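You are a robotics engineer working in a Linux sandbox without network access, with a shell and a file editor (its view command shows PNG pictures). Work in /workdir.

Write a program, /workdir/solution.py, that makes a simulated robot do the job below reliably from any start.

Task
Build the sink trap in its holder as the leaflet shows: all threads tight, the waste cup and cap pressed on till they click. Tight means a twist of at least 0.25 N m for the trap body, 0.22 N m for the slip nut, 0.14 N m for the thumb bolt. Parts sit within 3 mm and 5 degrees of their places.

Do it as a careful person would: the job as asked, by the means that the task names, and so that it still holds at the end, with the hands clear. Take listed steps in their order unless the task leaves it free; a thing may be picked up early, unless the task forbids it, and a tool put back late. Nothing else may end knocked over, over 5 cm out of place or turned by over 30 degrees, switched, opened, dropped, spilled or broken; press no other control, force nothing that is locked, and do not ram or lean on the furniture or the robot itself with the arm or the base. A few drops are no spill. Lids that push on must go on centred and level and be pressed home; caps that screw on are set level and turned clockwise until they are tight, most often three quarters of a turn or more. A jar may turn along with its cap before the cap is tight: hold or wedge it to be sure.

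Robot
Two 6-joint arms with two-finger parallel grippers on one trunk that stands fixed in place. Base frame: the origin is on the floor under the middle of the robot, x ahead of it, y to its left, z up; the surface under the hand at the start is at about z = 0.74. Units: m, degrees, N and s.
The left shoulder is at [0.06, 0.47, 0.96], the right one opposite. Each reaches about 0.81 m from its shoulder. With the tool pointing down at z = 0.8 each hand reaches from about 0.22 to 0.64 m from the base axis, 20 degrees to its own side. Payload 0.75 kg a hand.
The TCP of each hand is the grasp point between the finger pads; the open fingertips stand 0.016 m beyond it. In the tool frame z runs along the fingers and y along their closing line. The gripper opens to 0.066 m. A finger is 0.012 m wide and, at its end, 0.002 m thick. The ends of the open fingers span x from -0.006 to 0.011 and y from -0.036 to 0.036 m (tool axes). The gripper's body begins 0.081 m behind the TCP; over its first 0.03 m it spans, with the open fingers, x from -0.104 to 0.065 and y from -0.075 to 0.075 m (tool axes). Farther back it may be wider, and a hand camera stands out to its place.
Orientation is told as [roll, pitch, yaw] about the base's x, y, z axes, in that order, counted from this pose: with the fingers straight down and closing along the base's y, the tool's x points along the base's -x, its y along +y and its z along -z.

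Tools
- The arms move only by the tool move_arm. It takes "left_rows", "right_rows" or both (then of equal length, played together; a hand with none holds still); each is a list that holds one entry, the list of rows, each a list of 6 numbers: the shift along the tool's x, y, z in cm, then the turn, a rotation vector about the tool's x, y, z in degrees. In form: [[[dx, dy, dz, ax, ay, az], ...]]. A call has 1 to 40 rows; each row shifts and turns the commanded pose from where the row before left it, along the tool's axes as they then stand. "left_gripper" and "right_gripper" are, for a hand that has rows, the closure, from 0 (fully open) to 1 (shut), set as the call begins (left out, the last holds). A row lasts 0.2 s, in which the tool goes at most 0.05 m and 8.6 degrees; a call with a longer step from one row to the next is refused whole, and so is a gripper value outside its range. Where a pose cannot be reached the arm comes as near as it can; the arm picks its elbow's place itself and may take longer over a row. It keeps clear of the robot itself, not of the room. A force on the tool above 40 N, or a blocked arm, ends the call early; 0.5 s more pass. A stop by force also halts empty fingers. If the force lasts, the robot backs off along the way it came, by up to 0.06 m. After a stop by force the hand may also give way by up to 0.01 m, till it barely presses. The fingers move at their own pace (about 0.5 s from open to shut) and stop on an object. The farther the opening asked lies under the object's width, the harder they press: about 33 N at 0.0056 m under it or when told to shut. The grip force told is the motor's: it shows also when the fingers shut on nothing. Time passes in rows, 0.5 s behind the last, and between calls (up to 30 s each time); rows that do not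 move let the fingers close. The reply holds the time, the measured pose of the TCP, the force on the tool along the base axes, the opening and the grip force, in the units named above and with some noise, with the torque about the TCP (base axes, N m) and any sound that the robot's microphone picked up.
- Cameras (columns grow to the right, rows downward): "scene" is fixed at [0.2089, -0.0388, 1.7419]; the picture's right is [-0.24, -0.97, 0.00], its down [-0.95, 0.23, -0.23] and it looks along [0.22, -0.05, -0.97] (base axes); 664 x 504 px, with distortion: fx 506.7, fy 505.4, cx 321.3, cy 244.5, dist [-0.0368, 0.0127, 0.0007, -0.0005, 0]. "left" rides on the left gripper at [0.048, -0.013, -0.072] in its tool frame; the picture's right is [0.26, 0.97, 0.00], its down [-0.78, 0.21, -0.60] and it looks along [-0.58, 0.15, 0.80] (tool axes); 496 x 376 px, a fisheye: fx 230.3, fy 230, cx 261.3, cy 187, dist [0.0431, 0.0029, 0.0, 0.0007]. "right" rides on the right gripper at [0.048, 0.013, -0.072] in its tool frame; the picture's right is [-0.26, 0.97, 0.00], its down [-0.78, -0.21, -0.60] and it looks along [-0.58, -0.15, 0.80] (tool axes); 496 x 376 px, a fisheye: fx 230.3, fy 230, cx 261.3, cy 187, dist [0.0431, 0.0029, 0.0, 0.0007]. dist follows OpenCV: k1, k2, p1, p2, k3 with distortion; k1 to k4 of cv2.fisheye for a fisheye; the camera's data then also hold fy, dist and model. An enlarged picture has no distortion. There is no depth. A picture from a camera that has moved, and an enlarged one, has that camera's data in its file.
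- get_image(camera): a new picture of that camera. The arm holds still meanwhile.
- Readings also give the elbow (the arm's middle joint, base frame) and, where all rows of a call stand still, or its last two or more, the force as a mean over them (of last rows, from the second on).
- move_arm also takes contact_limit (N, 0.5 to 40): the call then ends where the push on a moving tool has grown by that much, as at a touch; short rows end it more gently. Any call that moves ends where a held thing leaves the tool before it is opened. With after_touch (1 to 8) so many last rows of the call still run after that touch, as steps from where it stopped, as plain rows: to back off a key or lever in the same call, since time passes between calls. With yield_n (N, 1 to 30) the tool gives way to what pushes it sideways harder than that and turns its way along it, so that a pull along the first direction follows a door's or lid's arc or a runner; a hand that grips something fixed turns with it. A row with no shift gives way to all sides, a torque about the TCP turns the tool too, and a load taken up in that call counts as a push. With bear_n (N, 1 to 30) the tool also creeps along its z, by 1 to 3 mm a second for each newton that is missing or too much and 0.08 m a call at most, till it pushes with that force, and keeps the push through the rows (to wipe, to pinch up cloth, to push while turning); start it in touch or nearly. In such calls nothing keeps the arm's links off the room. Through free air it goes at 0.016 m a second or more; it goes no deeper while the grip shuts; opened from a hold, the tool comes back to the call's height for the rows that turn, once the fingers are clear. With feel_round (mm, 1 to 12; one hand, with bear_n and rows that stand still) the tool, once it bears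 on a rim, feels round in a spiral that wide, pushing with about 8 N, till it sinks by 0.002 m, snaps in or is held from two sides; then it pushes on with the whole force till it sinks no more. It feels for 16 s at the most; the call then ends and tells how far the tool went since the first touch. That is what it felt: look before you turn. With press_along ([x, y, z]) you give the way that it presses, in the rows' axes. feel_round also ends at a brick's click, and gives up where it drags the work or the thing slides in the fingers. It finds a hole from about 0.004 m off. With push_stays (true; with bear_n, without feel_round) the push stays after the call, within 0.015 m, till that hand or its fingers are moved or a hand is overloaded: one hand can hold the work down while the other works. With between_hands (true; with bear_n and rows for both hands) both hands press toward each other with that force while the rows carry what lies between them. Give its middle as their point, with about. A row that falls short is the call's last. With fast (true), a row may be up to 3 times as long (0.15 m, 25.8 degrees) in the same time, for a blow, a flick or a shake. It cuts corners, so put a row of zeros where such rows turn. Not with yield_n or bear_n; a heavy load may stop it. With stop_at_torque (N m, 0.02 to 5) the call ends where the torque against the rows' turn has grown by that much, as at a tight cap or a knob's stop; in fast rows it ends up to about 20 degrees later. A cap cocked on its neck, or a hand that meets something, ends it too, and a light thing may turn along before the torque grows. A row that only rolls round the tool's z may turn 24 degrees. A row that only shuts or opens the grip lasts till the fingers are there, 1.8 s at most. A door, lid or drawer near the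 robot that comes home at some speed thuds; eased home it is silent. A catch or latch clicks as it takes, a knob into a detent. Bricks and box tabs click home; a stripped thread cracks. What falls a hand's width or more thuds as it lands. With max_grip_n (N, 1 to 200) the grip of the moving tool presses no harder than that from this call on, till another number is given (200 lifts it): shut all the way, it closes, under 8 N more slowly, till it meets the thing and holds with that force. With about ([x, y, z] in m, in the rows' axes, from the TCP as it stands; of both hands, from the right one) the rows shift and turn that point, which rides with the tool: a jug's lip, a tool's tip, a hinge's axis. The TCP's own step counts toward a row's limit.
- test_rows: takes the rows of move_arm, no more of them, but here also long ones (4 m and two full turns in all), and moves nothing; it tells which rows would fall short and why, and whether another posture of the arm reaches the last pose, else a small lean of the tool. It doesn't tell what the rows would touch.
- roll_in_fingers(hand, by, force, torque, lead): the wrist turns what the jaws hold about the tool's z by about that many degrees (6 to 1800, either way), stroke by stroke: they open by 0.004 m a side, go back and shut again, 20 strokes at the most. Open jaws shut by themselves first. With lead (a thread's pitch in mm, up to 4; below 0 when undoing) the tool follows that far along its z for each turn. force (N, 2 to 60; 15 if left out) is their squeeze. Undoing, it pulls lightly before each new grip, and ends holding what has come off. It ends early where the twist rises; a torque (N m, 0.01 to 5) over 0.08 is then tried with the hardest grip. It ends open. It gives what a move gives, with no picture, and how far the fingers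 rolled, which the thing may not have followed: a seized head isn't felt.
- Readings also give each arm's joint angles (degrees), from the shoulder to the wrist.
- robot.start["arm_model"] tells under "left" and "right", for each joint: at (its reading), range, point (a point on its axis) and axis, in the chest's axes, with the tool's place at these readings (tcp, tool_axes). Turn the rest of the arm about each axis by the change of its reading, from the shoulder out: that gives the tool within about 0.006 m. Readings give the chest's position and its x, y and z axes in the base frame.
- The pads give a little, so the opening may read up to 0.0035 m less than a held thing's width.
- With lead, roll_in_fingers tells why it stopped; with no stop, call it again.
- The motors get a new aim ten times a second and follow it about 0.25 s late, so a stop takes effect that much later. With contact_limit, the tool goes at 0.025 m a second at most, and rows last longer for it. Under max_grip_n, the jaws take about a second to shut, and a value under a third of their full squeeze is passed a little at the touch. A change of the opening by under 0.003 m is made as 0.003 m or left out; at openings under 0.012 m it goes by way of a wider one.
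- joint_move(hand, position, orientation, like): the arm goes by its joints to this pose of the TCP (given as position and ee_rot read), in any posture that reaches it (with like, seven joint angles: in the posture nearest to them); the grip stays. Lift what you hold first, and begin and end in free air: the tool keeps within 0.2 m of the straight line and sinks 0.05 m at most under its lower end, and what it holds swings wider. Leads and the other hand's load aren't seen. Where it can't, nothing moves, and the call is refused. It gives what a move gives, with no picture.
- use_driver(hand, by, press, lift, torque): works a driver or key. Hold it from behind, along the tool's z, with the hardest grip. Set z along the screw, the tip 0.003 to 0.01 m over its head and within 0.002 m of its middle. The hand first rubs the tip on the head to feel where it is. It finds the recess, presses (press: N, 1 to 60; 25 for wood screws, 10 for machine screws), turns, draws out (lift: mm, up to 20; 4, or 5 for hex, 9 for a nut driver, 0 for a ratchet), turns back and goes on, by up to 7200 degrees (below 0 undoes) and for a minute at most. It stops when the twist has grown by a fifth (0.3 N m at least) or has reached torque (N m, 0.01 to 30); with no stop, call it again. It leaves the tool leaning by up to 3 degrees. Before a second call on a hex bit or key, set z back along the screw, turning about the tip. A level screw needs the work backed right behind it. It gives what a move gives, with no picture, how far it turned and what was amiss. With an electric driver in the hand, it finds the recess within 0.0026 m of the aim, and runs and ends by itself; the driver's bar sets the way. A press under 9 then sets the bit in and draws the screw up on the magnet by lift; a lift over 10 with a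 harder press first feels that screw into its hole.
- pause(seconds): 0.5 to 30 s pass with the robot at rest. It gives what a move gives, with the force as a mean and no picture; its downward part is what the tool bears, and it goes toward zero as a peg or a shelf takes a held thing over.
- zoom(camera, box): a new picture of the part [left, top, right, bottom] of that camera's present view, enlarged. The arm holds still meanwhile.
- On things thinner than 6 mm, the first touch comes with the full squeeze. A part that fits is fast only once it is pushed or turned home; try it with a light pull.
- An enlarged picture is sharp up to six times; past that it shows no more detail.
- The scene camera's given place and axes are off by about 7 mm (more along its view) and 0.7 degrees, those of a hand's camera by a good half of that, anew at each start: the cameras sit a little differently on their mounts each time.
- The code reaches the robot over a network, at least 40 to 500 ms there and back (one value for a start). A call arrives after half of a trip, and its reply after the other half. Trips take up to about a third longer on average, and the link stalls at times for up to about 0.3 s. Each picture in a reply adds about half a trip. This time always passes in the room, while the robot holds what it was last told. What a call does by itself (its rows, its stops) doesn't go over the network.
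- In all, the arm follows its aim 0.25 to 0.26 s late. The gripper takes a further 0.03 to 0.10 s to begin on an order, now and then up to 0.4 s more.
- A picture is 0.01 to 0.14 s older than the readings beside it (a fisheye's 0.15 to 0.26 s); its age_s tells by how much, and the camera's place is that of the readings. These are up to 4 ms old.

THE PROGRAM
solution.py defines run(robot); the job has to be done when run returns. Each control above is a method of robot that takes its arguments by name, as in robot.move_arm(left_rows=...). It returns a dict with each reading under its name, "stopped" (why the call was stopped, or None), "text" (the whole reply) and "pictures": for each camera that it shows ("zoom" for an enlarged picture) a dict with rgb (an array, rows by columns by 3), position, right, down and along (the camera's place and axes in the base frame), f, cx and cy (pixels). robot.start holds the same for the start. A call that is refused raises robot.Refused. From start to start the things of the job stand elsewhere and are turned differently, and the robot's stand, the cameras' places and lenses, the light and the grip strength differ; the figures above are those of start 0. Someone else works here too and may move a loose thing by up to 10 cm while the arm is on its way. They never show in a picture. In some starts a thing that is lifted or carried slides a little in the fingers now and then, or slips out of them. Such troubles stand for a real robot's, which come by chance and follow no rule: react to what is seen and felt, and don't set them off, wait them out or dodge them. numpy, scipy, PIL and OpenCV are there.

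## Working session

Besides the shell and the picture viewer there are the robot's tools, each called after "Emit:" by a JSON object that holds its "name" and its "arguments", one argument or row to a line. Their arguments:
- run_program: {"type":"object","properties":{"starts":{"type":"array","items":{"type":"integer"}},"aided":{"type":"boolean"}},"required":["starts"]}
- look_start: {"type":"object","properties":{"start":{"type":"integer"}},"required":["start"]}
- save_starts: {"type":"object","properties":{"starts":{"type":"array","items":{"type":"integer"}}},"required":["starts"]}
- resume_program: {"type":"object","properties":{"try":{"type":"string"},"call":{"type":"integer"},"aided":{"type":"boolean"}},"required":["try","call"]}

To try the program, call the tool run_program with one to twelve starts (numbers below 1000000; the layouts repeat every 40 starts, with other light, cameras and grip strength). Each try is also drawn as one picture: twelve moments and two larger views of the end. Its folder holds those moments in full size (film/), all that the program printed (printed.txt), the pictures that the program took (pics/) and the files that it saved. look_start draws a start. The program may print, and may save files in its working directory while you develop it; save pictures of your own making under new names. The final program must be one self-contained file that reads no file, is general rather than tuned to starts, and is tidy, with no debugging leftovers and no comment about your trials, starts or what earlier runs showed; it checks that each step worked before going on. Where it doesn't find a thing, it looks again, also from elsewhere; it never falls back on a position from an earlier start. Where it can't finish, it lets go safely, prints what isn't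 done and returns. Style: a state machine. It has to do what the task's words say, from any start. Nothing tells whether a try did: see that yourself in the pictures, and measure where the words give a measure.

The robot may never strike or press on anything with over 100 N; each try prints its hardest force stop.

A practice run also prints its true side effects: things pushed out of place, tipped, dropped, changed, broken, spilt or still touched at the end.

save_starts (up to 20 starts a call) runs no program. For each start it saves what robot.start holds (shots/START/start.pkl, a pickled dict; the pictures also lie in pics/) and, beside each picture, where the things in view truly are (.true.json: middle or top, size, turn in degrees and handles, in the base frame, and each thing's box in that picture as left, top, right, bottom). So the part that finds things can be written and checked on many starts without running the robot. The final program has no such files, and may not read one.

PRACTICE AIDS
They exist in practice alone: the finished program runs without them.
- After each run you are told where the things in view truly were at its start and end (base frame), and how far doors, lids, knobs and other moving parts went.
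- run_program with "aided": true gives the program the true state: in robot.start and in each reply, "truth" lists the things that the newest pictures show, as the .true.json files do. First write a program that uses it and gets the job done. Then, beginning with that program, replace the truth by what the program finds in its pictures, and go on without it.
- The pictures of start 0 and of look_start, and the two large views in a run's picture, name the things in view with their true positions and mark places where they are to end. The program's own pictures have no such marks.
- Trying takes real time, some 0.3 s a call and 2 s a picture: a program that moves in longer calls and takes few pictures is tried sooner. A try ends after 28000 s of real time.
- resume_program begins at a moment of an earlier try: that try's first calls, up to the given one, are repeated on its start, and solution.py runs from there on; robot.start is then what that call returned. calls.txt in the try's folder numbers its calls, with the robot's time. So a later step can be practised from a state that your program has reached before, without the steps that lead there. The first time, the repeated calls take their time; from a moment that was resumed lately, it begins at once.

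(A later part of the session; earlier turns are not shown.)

```bash
cd /workdir; cat src/i_hands.py
```

```text
# ------------------------------------------------------------------------------------------- hands

EMPTY_WIDTH = 0.8 * MM
HOVER = 30  # mm over the trap's mouth at which a part arrives
NUDGES = np.array([(0, 0), (0, 0), (1.6, 0), (-1.6, 0), (0, 1.2), (0, -1.2), (3.2, 0), (-3.2, 0)]) * MM
THREAD_PUSH = np.r_[0, 0, 0, -3 * UP]
TURN_STEP = 7 * DEG
PRESS_FORCES = (8, 14, 20, 25, 30)


@dataclass
class Progress:
    """What has happened so far to the part that is being put in."""
    setbacks: int = 0
    searches: int = 0
    replans: int = 0
    stagings: int = 0
    turned: float = 0.0
    tightenings: int = 0
    pokes: int = 0
    clicked: bool = False

    @property
    def fast(self):
        """Whether the part can no longer be lifted off the trap."""
        return self.clicked or self.turned > np.pi


class Hands:
    """The moves that the steps are made of."""

    def __init__(self, link, world):
        self.link, self.world = link, world
        self.arms = [Arm(link, side) for side in SHOULDERS]
        self.planner = Planner(world, self.arms)
        self.parkings = {arm.side: parking(arm, View.of(link.robot.start["pictures"]["scene"]).eye)
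                         for arm in self.arms}

    # Getting about and looking

    def other(self, arm):
        return self.arms[1 - self.arms.index(arm)]

    def go(self, arm, tool, **grip):
        arm.travel(self.planner.route(arm, arm.solve(tool)), **grip)

    def park(self, arm, out_of_sight=False):
        posture = self.parkings[arm.side][out_of_sight]
        if abs(arm.joints - posture).max() > 5 * DEG:
            arm.travel(self.planner.route(arm, posture))

    def look(self, arm, focus=None, doubt=()):
        return look(arm.picture(), arm, self.other(arm), self.world, focus, doubt)

    def look_at_trap(self, arm, focus=None, doubt=()):
        fit = self.look(arm, focus, doubt)
        if fit.quality([thing for thing in (self.world.holder, *self.world.trap) if thing is not focus]) < POOR_FIT:
            raise Setback("the trap is not where it was")
        return fit

    def face(self, point, distances, arms):
        """Brings one of the arms' cameras over a point, with the other arm out of the way. Gives that arm."""
        arm, tool = self.planner.viewpoint(point, distances, arms)
        self.park(self.other(arm))
        self.go(arm, tool, **({} if arm.load else {"opening": FULL_OPENING}))
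        return arm

    def take_bearings(self, arm, scatter):
        """A first look at the holder and the board, from a safe distance."""
        point = self.world.holder.pose[:3, 3] + np.r_[RANDOM.normal(0, scatter, 2), 0]
        self.face(point + UP * (self.world.top_near(point) - point[2]) / 2, (0.13, 0.17, 0.21), [arm])
        if not (arm.calibrated or arm.load):
            arm.calibrate()
        self.look_at_trap(arm)

    def release(self, arm, opening):
        arm.let_go(opening)
        arm.load = None
        arm.glide(self.planner.way_out(arm), free=False)

    def get_clear(self):
        """Opens the hands that carry nothing and draws them back from the work, the upper one first."""
        for arm in sorted(self.arms, key=lambda arm: -arm.pad[2]):
            if arm.load and arm.width > EMPTY_WIDTH:
                arm.glide(self.planner.way_out(arm), free=False)
            elif arm.load or arm.pad[2] < self.world.top_near(arm.pad) + 20 * MM:
                self.release(arm, min(arm.width + 16 * MM, FULL_OPENING))
        self.world.steadied = False

    def examine(self, arm, part):
        """Looks up to three times for the part in the trap; `arm` may be looking at it already.

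        Gives whether it sits right, and its pose, which is None if it is not there.
        """
        world, known, seen = self.world, self.world.in_trap(part), None
        level, yaw = (world.levels[part.name], yaw_of(known.pose)) if known else (part.seat * MM, 0.0)
        try:
            for attempt, doubt in enumerate(((2, 1, 2), (5, 2, 4), (10, 4, 8))):
                world.put_in_trap(part, level, yaw)
                thing = world.in_trap(part)
                if attempt or not arm:
                    point = part.middle(thing.pose)[:3, 3] + RANDOM.normal(0, 8 * MM, 3)
                    arm = self.face(point, (0.07, 0.1, 0.13), self.arms)
                fit = self.look_at_trap(arm, thing, doubt)
                if fit.quality([thing]) > (FAIR_FIT if known else GOOD_FIT):
                    seen = thing.pose
                    if part.sits_right(inverse(world.axis(but=thing)) @ seen, level):
                        known, yaw = thing, yaw_of(seen)
                        return True, seen
            return False, seen
        finally:
            world.take_from_trap(part)
            if known:
                world.put_in_trap(part, level, yaw)

    # Carrying

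    def check_load(self, arm, view, least_fit=FAIR_FIT):
        if arm.width < EMPTY_WIDTH:
            raise Setback("it has left the fingers")
        if fit_load(view, arm, self.world) < least_fit:
            raise Setback("it does not sit in the fingers as it should")

    def close_in(self, arm, tool):
        """Brings the open fingers round what they are to hold."""
        arm.settle(backed(tool, 12 * MM), 1.5 * MM, tries=3)
        arm.settle(tool, MM, tries=4, free=False)

    def lift(self, arm, thing, grip):
        """Shuts the fingers on a loose part and lifts it."""
        arm.squeeze(0, rows=5)
        if not grip.holds(arm.width):
            raise Setback(f"the fingers closed to {arm.width / MM:.0f} mm on it")
        arm.load = Thing(thing.name, thing.shape, inverse(arm.tool) @ self.world.loose.pop(thing.name).pose)
        arm.glide(self.planner.way_out(arm))
        self.check_load(arm, arm.picture())

    def put_down(self, arm, part, rest):
        self.go(arm, raised(rest, 35 * MM) @ inverse(arm.load.pose))
        for height in (12 * MM, -0.5 * MM):
            view = arm.picture()
            with suppress(Setback):
                look(view, arm, self.other(arm), self.world)
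            self.check_load(arm, view, least_fit=0)
            arm.settle(raised(rest, height) @ inverse(arm.load.pose), 1.2 * MM, tries=3, free=height > 0)
        self.world.loose[part.name] = Thing(part.name, part.shape, self.world.rested(part, arm.carried().pose, 15))
        self.release(arm, min(arm.width + 16 * MM, FULL_OPENING))

    def align(self, arm, goal, tolerance):
        """Moves and looks in turn till the load is seen to be at its goal, which each look renews."""
        for _ in range(3):
            arm.settle(goal(), tolerance, tries=3)
            self.check_load(arm, self.look_at_trap(arm).view)
            if arm.miss(goal()) < 2 * tolerance:
                break
        arm.settle(goal(), tolerance, tries=4)

    def sinks_to(self, arm, tool):
        """Lowers the load, and tells whether it got there."""
        for _ in range(3):
            arm.glide(tool, step=4 * MM, free=False)
            if arm.pad[2] - apply(tool, PAD)[2] < 2.7 * MM:
                return True
        return False

    def enter(self, arm, part, spin):
        """Brings the load over the trap and lowers it as far as it goes without force.

        Where it catches, it is tried again with a nudge along or across the hand's heading.
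        """
        def tool(level, nudge=(0, 0)):
            pose = self.world.axis() @ shift(z=level * MM) @ rz(spin) @ inverse(arm.load.pose)
            return shift(*(nudge[0] * np.cross(pose[:3, 1], UP) + nudge[1] * pose[:3, 1])) @ pose

        self.go(arm, tool(part.mouth + HOVER))
        self.align(arm, partial(tool, part.mouth + HOVER), 4 * MM)
        for nudge in NUDGES:
            self.align(arm, partial(tool, part.mouth + 12), 1.5 * MM)
            self.align(arm, partial(tool, part.mouth + 4, nudge), 0.7 * MM)
            levels = np.arange(part.mouth - 5, part.entry + 1.5, -12)
            if all(self.sinks_to(arm, tool(level, nudge)) for level in levels):
                self.sinks_to(arm, tool(part.entry, nudge))
                return
        raise Setback("it does not go in")

    # Pressing and screwing

    def press(self, arm, part, progress):
        """Pushes down harder and harder till the part clicks or the fingers slide."""
        height = arm.pad[2]
        for force in PRESS_FORCES:
            arm.push_down(force)
            progress.clicked = any("snap" in sound or "click" in sound for sound in self.link.sounds)
            if progress.clicked:
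                self.world.put_in_trap(part, part.seat * MM, 0.0)
            if progress.clicked or height - arm.pad[2] > 9 * MM:
                break

    def reach_in(self, arm, tool, opening):
        """Brings the fingers to a pose on the trap, which each look renews."""
        self.go(arm, backed(tool(), STAND_OFF), opening=opening)
        self.look_at_trap(arm)
        arm.glide(backed(tool(), 28 * MM))
        self.look_at_trap(arm)
        self.close_in(arm, tool())

    def poke(self, part, progress):
        """Presses a part that sits loosely in the trap home with the fingertips."""
        def tool():
            return self.world.axis() @ shift(z=part.entry * MM + 4 * MM) @ held

        ways = [(arm, held) for arm in self.arms for held in grasps(part, part.poke)]
        costs = [self.planner.entering_costs(arm, part, held[None], part.poke.width * MM) for arm, held in ways]
        best = np.argmin([cost.min() for _, cost in costs])
        (arm, held), (spins, cost) = ways[best], costs[best]
        held = rz(spins[cost.argmin()]) @ held
        self.park(self.other(arm))
        self.reach_in(arm, tool, part.poke.width * MM)
        arm.glide(raised(tool(), -6 * MM), free=False)
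        self.press(arm, part, progress)
        progress.pokes += 1
        arm.send([arm.aim_for(arm.joints)] * 3)
        arm.glide(raised(tool(), 8 * MM), free=False)
        self.release(arm, FULL_OPENING)
        return arm

    def start_thread(self, arm, part, progress):
        """Gives the part that the fingers hold on its thread a first turn."""
        axis, turns = self.world.axis(), np.arange(6) * TURN_STEP
        arm.push_down(3)
        path = arm.solve(axis @ rz(-turns) @ inverse(axis) @ arm.tool)
        reach = np.cumprod(np.isfinite(strain(path[1:]))).sum()
        arm.follow(path[:reach + 1], wrench=THREAD_PUSH)
        self.run_down(part, progress, turns[reach])

    def steady(self, arm, held):
        """Takes hold of the waste cup, so that it cannot turn."""
        self.reach_in(arm, lambda: self.world.axis() @ held, FULL_OPENING)
        arm.squeeze(0, rows=5)
        self.world.steadied = True
        if not PARTS["waste cup"].grips[1].holds(arm.width):
            raise Setback("the helping hand has no hold on the waste cup")

    def run_down(self, part, progress, turn):
        """Notes that a part went farther down its thread."""
        progress.turned += turn
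        share = min(progress.turned / (part.turns * 2 * np.pi), 1)
        yaw = yaw_of(self.world.in_trap(part).pose) - turn
        self.world.put_in_trap(part, (part.entry + (part.seat - part.entry) * share) * MM, yaw)

    def tighten(self, part, sweep, progress):
        """Turns a part clockwise, stroke by stroke, and tells whether its twist has grown well beyond tight.

        The joints' friction shows in the twist, so a first stroke with open fingers learns it at each heading.
        While the thread runs free the grip is so light that it would slip; near the end the hand turns by steps.
        """
        arm, grip = sweep.arm, part.grips[0]
        turns = np.linspace(0, sweep.span, int(sweep.span / TURN_STEP) + 2)
        every, end, twists = list(range(1, len(turns))), part.turns * 2 * np.pi, []

        def tool(turn=0.0):
            level = self.world.axis() @ shift(z=self.world.levels[part.name])
            return level @ grip.tool(sweep.start - turn, sweep.pitch, sweep.flip)

        def stroke(stops):
            """Turns the hand from stop to stop, and yields each with the twist felt there."""
            path = arm.solve(tool(turns))
            for last, stop in zip((0, *stops), stops):
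                arm.follow(path[last + 1:stop + 1], wrench=THREAD_PUSH)
                yield stop, arm.twist_felt

        self.reach_in(arm, tool, grip.opening)
        friction, stop = dict(stroke(every)), every[-1]
        for count in range(int((max(end - progress.turned, end / 2) + 4 * np.pi) / sweep.span)):
            arm.follow(arm.solve(raised(tool(turns[stop - 1::-1]), 2 * MM)))
            if count % 2 == 0:
                self.look_at_trap(arm, self.world.in_trap(part), (0.2, 0.4, 1.0))
            arm.settle(tool(), 1.2 * MM, tries=3, free=False)
            stepping = progress.turned + sweep.span > end or sum(twists[-1:]) > 0.6 * part.tight
            arm.squeeze(0, 200 if stepping else 3 * part.tight / grip.width / MM, rows=5)
            if not grip.holds(arm.width):
                raise Setback(f"the fingers closed to {arm.width / MM:.0f} mm on it")
            for stop, twist in stroke(every if stepping else every[-1:]):
                twists.append(twist - friction[stop])
                if is_tight(twists, part.tight):
                    break
            arm.let_go(grip.opening)
            self.run_down(part, progress, turns[stop])
            if is_tight(twists, part.tight):
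                break
        self.release(arm, grip.opening)
        return is_tight(twists, part.tight)


def is_tight(twists, tight):
    """Whether the twist has gone well beyond tight, or has stayed high while the hardest grip slips.

    It is read with the hand at rest, when it has eased from its peak.
    """
    return any(len(twists) >= count and np.mean(twists[-count:]) > least
               for count, least in ((1, tight + 0.12), (8, tight + 0.02), (36, 0.7 * tight)))
```

```bash
cd /workdir; cat src/j_job.py src/z_dev.py
```

```text
# --------------------------------------------------------------------------------------------- job

MOST_SETBACKS = 9  # for one part


class Job:
    """The state machine. Each state is a method that returns the next one, or None at the end."""

    def __init__(self, robot):
        self.link, self.world = Link(robot), World()
        self.hands = Hands(self.link, self.world)
        self.planner = self.hands.planner
        self.todo, self.progress = list(STEPS), Progress()
        self.board_found = False
        self.pick = None
        self.arm = None  # the one that last worked at the trap and still looks at it

    @property
    def part(self):
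        return self.todo[0]

    def run(self, state):
        while state:
            try:
                state = state()
            except (Setback, ValueError, cv2.error) as setback:
                print(f"{self.part.name if self.todo else 'at the end'}: {setback}")
                self.progress.setbacks += 1
                state = self.recover if self.progress.setbacks <= MOST_SETBACKS and self.todo else self.give_up

    def prepare(self):
        """Takes both arms off the board, and finds how their cameras sit."""
        for arm in self.hands.arms:
            arm.jump(self.hands.parkings[arm.side][0])
            arm.calibrate()
        return self.survey

    def survey(self):
        """Finds the board, the holder, the leaflet and the loose parts with the scene camera."""
        world, area = self.world, self.search_area()
        for arm in self.hands.arms:
            if self.board_found:
                self.hands.park(arm, out_of_sight=True)
            else:
                arm.travel([self.hands.parkings[arm.side][1]])
        if not self.board_found:
            size = View.of(self.link.robot.start["pictures"]["scene"]).size
            world.board.pose = blue_board(self.link.zoom("scene", (0, 0, *size)))
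        corners = np.array([(x, y, z) for z, x, y in product((0, 0.08), area[:, 0], area[::-1, 1])])
        view = stitched_view(self.link, apply(world.board.pose, corners))
        locate_board(view, world, anew=not self.board_found)
        locate_holder(view, world)
        if not self.board_found:
            locate_leaflet(view, world)
        self.board_found = True
        for name, thing in list(world.loose.items()):
            if fit_loose(view, world, PARTS[name], thing.pose, [world.holder, *world.trap])[1] < FAIR_FIT + 0.1:
                del world.loose[name]
        find_parts(view, world, self.unplaced(), area)
        world.sort_rings()
        return self.plan

    def search_area(self):
        return WORK_AREA + np.array([(-0.02, -0.08), (0.02, 0.08)]) * min(self.progress.searches, 2)

    def unplaced(self):
        elsewhere = [thing.name for thing in (*self.world.trap, *(arm.load for arm in self.hands.arms if arm.load))]
        return [part for part in self.todo if part.name not in elsewhere]

    def spot(self, arm, point, reach):
        """Looks for the part round a point with a hand's camera, and tells whether it is there."""
        near = np.clip(apply(inverse(self.world.board.pose), point)[:2] + [(-reach,), (reach,)], *self.search_area())
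        find_parts(arm.picture(), self.world, [self.part], near, [arm.gripper()])
        return self.part.name in self.world.loose

    def search(self):
        """Looks for the part with the hands' cameras, all over the table."""
        area = self.search_area()
        self.progress.searches += 1
        for y, x in product(np.linspace(*area[:, 1], 9)[1::2], np.linspace(*area[:, 0], 5)[1::2]):
            point = apply(self.world.board.pose, np.r_[RANDOM.normal((x, y), 15 * MM), 0])
            with suppress(Setback):
                if self.spot(self.hands.face(point, (0.14, 0.2, 0.26), self.hands.arms), point, 0.16):
                    return self.plan
        raise Setback("it is nowhere to be seen")

    def plan(self):
        """Decides how to go on with the part."""
        for arm in self.hands.arms:
            if not arm.has_bearings:
                self.hands.take_bearings(arm, 10 * MM * self.progress.setbacks)
        if self.pick and self.pick.arm.load:
            well_held = fit_load(self.pick.arm.picture(), self.pick.arm, self.world) > FAIR_FIT
            return self.insert if well_held and self.progress.setbacks % 2 and self.pick.rest is None else self.stage
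        if self.part.name not in self.world.loose:
            return self.inspect
        self.pick = self.planner.pick(self.part, 1.5 * self.progress.setbacks, self.progress.stagings)
        return self.take

    def take(self):
        """Homes in on the part, grips it and lifts it. If it lies otherwise than it seemed, plans anew."""
        part, pick, arm = self.part, self.pick, self.pick.arm
        thing, held = self.world.loose[part.name], inverse(pick.pose) @ pick.tool
        thing.pose, self.arm = pick.pose, None
        planned_cost = self.planner.cost_of(part, pick, pick.tool)
        self.hands.park(self.hands.other(arm))
        self.hands.go(arm, backed(pick.tool, STAND_OFF), opening=pick.grip.opening)
        for doubt, distance in (((8, 3), 28 * MM), ((3, 1.5), None)):
            if self.hands.look(arm, thing, doubt).quality([thing]) < FAIR_FIT:
                return self.look_around
            tool = spun_like(thing.pose, pick.pose) @ held
            cost = self.planner.cost_of(part, pick, tool)
            if (cost > planned_cost + 2 or norm((tool - pick.tool)[:3, 3]) > 15 * MM) and self.progress.replans < 3:
                self.progress.replans += 1
                arm.glide(backed(pick.tool, STAND_OFF))
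                return self.plan
            if not np.isfinite(cost):
                raise Setback("the hand cannot get at it")
            if distance:
                arm.glide(backed(tool, distance))
        self.hands.close_in(arm, tool)
        self.hands.lift(arm, thing, pick.grip)
        self.progress.replans = 0
        return self.insert if pick.rest is None else self.stage

    def look_around(self):
        """The part is not where it was. The scene camera gets the first try to find it, the hand's the next."""
        arm, point = self.pick.arm, self.world.loose.pop(self.part.name).pose[:3, 3]
        arm.glide(backed(self.pick.tool, STAND_OFF))
        self.progress.replans += 1
        if self.progress.setbacks and self.progress.replans < 6 and self.spot(arm, point, 0.08):
            return self.plan
        raise Setback("it is not where it was")

    def stage(self):
        """Puts the part down where it can be taken in a better way."""
        arm = self.pick.arm
        self.hands.park(self.hands.other(arm))
        self.hands.put_down(arm, self.part, self.planner.put_down(arm, self.part, self.pick.rest))
        self.progress.stagings += 1
        if self.progress.stagings > 3:
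            raise Setback("it has been put down too often")
        return self.plan

    def insert(self):
        """Brings the part into the trap; a thread gets its first turn and a push fit its push."""
        part, arm = self.part, self.pick.arm
        spins, costs = self.planner.entering_costs(arm, part, inverse(arm.load.pose)[None], arm.width, LEEWAY)
        if not np.isfinite(costs.min()):
            return self.stage
        self.hands.park(self.hands.other(arm))
        self.link.sounds.clear()
        self.hands.enter(arm, part, spins[costs.argmin()])
        level = part.seat if part.joining in ("set", "drop") else part.entry
        self.world.put_in_trap(part, level * MM, yaw_of(arm.carried().pose))
        arm.load, self.progress.turned = None, 0.0
        if part.joining == "screw":
            self.hands.start_thread(arm, part, self.progress)
        elif part.joining == "press":
            self.hands.press(arm, part, self.progress)
        self.hands.release(arm, self.pick.grip.opening)
        self.arm = arm
        return self.inspect

    def inspect(self):
        """Looks how the part sits in the trap, and decides what is left to do with it."""
        part, world, progress = self.part, self.world, self.progress
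        was_put_in, arm, self.arm = world.in_trap(part), self.arm, None
        sits_right, pose = self.hands.examine(arm, part)
        if pose is None and not was_put_in:
            return self.search
        if not (sits_right or progress.fast):
            world.take_from_trap(part)
            if pose is not None:
                world.loose[part.name] = Thing(part.name, part.shape, pose)
        if not (sits_right or (progress.fast and progress.setbacks > 1)):
            raise Setback("it is not seen to sit right")
        home = sits_right and pose[2, 3] - BOARD_TOP < (part.entry + part.seat) / 2 * MM
        if part.joining == "screw" and progress.tightenings < (1 if home else 2):
            return self.screw
        if part.joining == "press" and not (progress.clicked or (home and progress.pokes > 1)):
            return self.press
        return self.tick_off

    def screw(self):
        part, hands = self.part, self.hands
        if part.steadied:
            sweep, helper, held = self.planner.steadying(part)
            hands.park(sweep.arm)
            hands.steady(helper, held)
        else:
            sweep = min((self.planner.sweep(arm, part) for arm in hands.arms), key=lambda sweep: sweep.cost)
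            hands.park(hands.other(sweep.arm))
        tight = hands.tighten(part, sweep, self.progress)
        self.progress.tightenings += tight
        if part.steadied:
            hands.release(helper, FULL_OPENING)
            self.world.steadied = False
        if not tight:
            raise Setback("it does not get tight")
        self.arm = sweep.arm
        return self.inspect

    def press(self):
        self.arm = self.hands.poke(self.part, self.progress)
        if not self.progress.clicked:
            raise Setback("it does not click")
        return self.inspect

    def tick_off(self):
        """Notes that the part is in its place, and turns to the next one."""
        part, self.progress = self.todo.pop(0), Progress()
        self.world.put_in_trap(part, part.seat * MM, yaw_of(self.world.in_trap(part).pose))
        print(f"{part.name}: done")
        if not self.todo:
            return self.finish
        return self.plan if self.part.name in self.world.loose else self.survey

    def recover(self):
        """Brings the hands into free air and begins again with a look at everything."""
        self.arm = None
        self.hands.get_clear()
        return self.survey

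    def finish(self):
        for arm in self.hands.arms:
            self.hands.park(arm)
        print("The sink trap is built.")

    def give_up(self):
        """Puts down what a hand holds, gets clear and says what is left."""
        for action in (self.hands.get_clear, self.unload, *(partial(self.hands.park, arm) for arm in self.hands.arms)):
            with suppress(Setback, ValueError):
                action()
        print("Not done:", ", ".join(part.name for part in self.todo) or "taking the arms back")

    def unload(self):
        if self.pick and self.pick.arm.load:
            self.stage()


def run(robot):
    job = Job(robot)
    job.run(job.prepare)
# ---- development logging (not part of the final program)
import pickle, time, os, io, sys, traceback
np.set_printoptions(precision=1, suppress=True, linewidth=220, sign=' ')
cv2.setNumThreads(1)
DEV = dict(calls=0, pics=0, looks=0, job=None, truth={})
_print = print
def log(*a):
    with open('out.txt', 'a') as f: f.write(' '.join(str(x) for x in a) + '\n')
def print(*a): log('##', *a); 'done' in str(a) or _print(*a)
class _P(pickle.Pickler):
    def persistent_id(s, o):
        if isinstance(o, Link): return ('link', '')
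        if isinstance(o, Part): return ('part', o.name)
        if isinstance(o, (Shape, type)):
            for k, v in globals().items():
                if v is o: return ('g', k)
def dump(o, f):
    with open(f, 'wb') as h: _P(h).dump(o)
def undump(f, link=None):
    class U(pickle.Unpickler):
        def persistent_load(s, p): return link if p[0] == 'link' else PARTS[p[1]] if p[0] == 'part' else globals()[p[1]]
    return U(open(f, 'rb')).load()
def wrap_(cls, name):
    def deco(fn):
        old = getattr(cls, name) if cls else globals()[name]
        new = lambda *a, **k: fn(old, *a, **k)
        new.__name__ = name
        setattr(cls, name, new) if cls else globals().__setitem__(name, new)
    return deco
def clock(): return round(DEV['job'].link.readings['clock'], 1)
@wrap_(Link, 'call')
def _(old, s, control, **k):
    DEV['calls'] += 1; n = len(s.sounds); r = old(s, control, **k)
    for t in r.get('truth') or []: DEV['truth'].setdefault(t['name'], [])
    for name in {t['name'] for t in r.get('truth') or []}: DEV['truth'][name] = [t for t in r['truth'] if t['name'] == name]
    if s.sounds[n:]: log('   SOUND', DEV['calls'], s.sounds[n:])
    if r.get('stopped') or 'out of reach' in r['text']: log('   STOP', DEV['calls'], control, [l for l in r['text'].split('\n') if not l.startswith(('clock', 'left_', 'right_', 'chest'))])
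    return r
def truth_err(w, thing):
    T = DEV['truth']; n = 'sealing ring' if 'ring' in thing.name else thing.name
    if n not in T or 'holder0' not in DEV: return ''
    m = apply(inverse(w.board.pose), apply(thing.pose, np.array([.0147 * (n == 'trap body'), 0, PARTS[thing.name].height / 2]))) + DEV['holder0']
    t = min(T[n], key=lambda t: norm(m - t['centre']))
    return f"err{(m - t['centre']) * 1e3} tilt {tilt_of(thing.pose) / DEG:.0f}/{t.get('tilt')}"
@wrap_(None, 'look')
def _(old, view, arm, other, world, focus=None, doubt=()):
    DEV['looks'] = n = DEV['pics']; t0 = time.process_time(); T0 = arm.tool; f0 = focus.pose if focus else None
    dump((arm, other, world, focus, doubt, {k: v for k, v in arm.link.readings.items() if k not in ('pictures', 'truth')}), f'L/{n:03d}.pkl')
    try: fit = old(view, arm, other, world, focus, doubt)
    except Setback: log(f'  look{n} FAILED'); sketch(n, DEV['view'], arm, other, world); raise
    d = twist_between(T0, arm.tool); st = [t for t in (world.holder, *world.trap) if t is not focus]
    log(f'  look{n} {arm.side[0]} q{fit.quality():.2f} st{fit.quality(st):.2f} d{norm(d[:3]) / DEG:.1f}° {d[3:] * 1e3}', f'focus{fit.quality([focus]):.2f} {(focus.pose - f0)[:3, 3] * 1e3} {norm(twist_between(f0, focus.pose)[:3]) / DEG:.0f}° {truth_err(world, focus)}' if focus else 'top ' + truth_err(world, world.trap[-1]) if world.trap else '', f'{time.process_time() - t0:.1f}s')
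    sketch(n, fit.view, arm, other, world); return fit
@wrap_(Arm, 'picture')
def _(old, s):
    v = DEV['view'] = old(s); DEV['pics'] += 1; cv2.imwrite(f"L/{DEV['pics']:03d}_0.png", v.rgb[..., ::-1]); dump((v.focal, v.centre), f"L/{DEV['pics']:03d}_0.cam"); return v
def sketch(n, view, arm, other, world):
    im = view.rgb.copy(); things = [world.board, world.holder, *world.trap, *world.loose.values()] + ([arm.carried()] if arm.load else [])
    P, _, o = outline(view, things, [arm.gripper(), other.gripper()], 5)
    for u, i in zip(view.pixels(P), o): cv2.circle(im, tuple(int(round(x * 16)) for x in u), 12, [(0, 255, 0), (255, 0, 255), (255, 255, 0)][i % 3], -1, cv2.LINE_AA, 4)
    cv2.imwrite(f'L/d{n}.jpg', im[..., ::-1])
@wrap_(None, 'fit_load')
def _(old, view, arm, world):
    dump((arm, DEV['job'].hands.other(arm), world, None, (), {k: v for k, v in arm.link.readings.items() if k not in ('pictures', 'truth')}), f"L/{DEV['pics']:03d}l.pkl")
    p = arm.load.pose; q = old(view, arm, world); d = twist_between(p @ shift(z=0), arm.load.pose)
    log(f'   load{DEV["pics"]} q{q:.2f} w{arm.width * 1e3:.1f} {d[:3] / DEG} {d[3:] * 1e3} {truth_err(world, arm.carried())}'); sketch(f"{DEV['pics']}l", view, arm, DEV['job'].hands.other(arm), world); return q
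@wrap_(Arm, 'glide')
def _(old, s, goal, *a, **k):
    old(s, goal, *a, **k); log(f'    glide#{DEV["calls"]} z{(s.pad[2] - BOARD_TOP) * 1e3:.1f} {(s.pad - apply(goal, PAD)) * 1e3} {norm(twist_between(s.tool, goal)[:3]) / DEG:.1f}° F{np.array(s.reading("ft_force"))}')
@wrap_(Arm, 'travel')
def _(old, s, stops, **k):
    old(s, stops, **k); log(f'    travel#{DEV["calls"]} {s.side[0]} {len(stops)} to{np.degrees(stops[-1]).round()} off{np.degrees(s.joints - stops[-1])}')
@wrap_(Arm, 'squeeze')
def _(old, s, *a, **k):
    old(s, *a, **k); log(f'    squeeze#{DEV["calls"]} w{s.width * 1e3:.1f} gf{s.reading("grip_force")}')
@wrap_(Arm, 'push_down')
def _(old, s, force, **k):
    old(s, force, **k); log(f'    push#{DEV["calls"]} {force} pad{(s.pad - DEV["job"].world.axis()[:3, 3]) * 1e3} F{np.array(s.reading("ft_force"))} w{s.width * 1e3:.1f}')
@wrap_(Hands, 'run_down')
def _(old, s, part, progress, turn):
    old(s, part, progress, turn); t = DEV['truth'].get(part.name, [{}])[0]
    log(f'   stroke#{DEV["calls"]} t{clock()} turned {progress.turned / DEG:.0f} Mz', ' '.join(DEV.pop('mz', [])), 'truth', t.get('yaw'), t.get('centre', [0] * 3)[2])
@wrap_(Arm, 'follow')
def _(old, s, path, free=True, wrench=None, **k):
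    old(s, path, free, wrench, **k)
    if wrench is not None: DEV.setdefault('mz', []).append(f'{s.twist_felt * 100:.0f}' + (f"@{DEV['truth'].get(DEV['job'].part.name, [{}])[0].get('yaw', 0):.0f}" if DEV['job'].part.name == 'thumb bolt' and DEV['job'].progress.turned > 28 else ''))
@wrap_(Planner, 'pick')
def _(old, s, part, *a):
    k = old(s, part, *a); h = inverse(k.pose) @ k.tool
    log(f'  pick {k.arm.side} {(np.pi - tilt_of(h)) / DEG:.0f}{"f" * int(h[2, 0] > 0)} cost {k.cost:.1f} at {k.pose[:3, 3] * 1e3} tilt {tilt_of(k.pose) / DEG:.0f}', '' if k.rest is None else f'rest {k.rest[:3, 3] * 1e3} {tilt_of(k.rest) / DEG:.0f}'); return k
@wrap_(Hands, 'tighten')
def _(old, s, part, sw, progress):
    log(f'  sweep {sw.arm.side} {sw.pitch / DEG:.0f} {sw.flip / DEG:.0f} start {sw.start / DEG:.0f} span {sw.span / DEG:.0f} cost {sw.cost:.1f}'); return old(s, part, sw, progress)
@wrap_(Part, 'sits_right')
def _(old, s, pose, level):
    r = old(s, pose, level); log(f'  sits {r} {pose[:3, 3] * 1e3} level {level * 1e3:.1f} tilt {tilt_of(pose) / DEG:.1f}'); return r
@wrap_(None, 'stitched_view')
def _(old, *a):
    v = old(*a); dump((v.rgb, v.focal, v.centre, v.pose), f'L/scene{DEV["calls"]}.pkl'); return v
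def state_(name):
    @wrap_(Job, name)
    def _(old, s):
        if name in ('plan', 'screw', 'insert', 'recover', 'inspect'): dump((s, DEV['calls'], DEV['looks'], DEV['pics'], DEV.get('holder0'), name), f'L/job{DEV["calls"]}.pkl')
        if (len(STEPS) - len(s.todo) >= STOP_AFTER) or time.time() - DEV['t0'] > 60 * MINUTES: log('DEV STOP'); return None
        log(f'{name} [{s.part.name if s.todo else ""}] call {DEV["calls"]} t{clock()} real {time.time() - DEV["t0"]:.0f} cpu {time.process_time():.0f}')
        try: r = old(s)
        except Setback: raise
        except Exception: log(traceback.format_exc()); raise
        if name == 'survey':
            for p in s.todo: log('   ', p.name, truth_err(s.world, s.world.loose[p.name]) if p.name in s.world.loose else 'MISSING')
        return r
for n in 'prepare survey search plan take look_around stage insert inspect screw press tick_off recover finish give_up'.split(): state_(n)
def run(robot):
    os.makedirs('L', exist_ok=True); DEV['t0'] = time.time()
    if RESUME:
        link = Link(robot); job, DEV['calls'], DEV['looks'], DEV['pics'], h0, name = undump(RESUME, link); DEV['job'] = job
        if h0 is not None: DEV['holder0'] = h0
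        return job.run(getattr(job, name))
    for t in robot.start.get('truth') or []:
        DEV['truth'].setdefault(t['name'], []).append(t)
        if t['name'] == 'trap holder': DEV['holder0'] = np.array([t['centre'][0], t['centre'][1], BOARD_TOP])
    job = DEV['job'] = Job(robot); job.run(job.prepare)
    log('END', clock(), 'real', round(time.time() - DEV['t0']))
```

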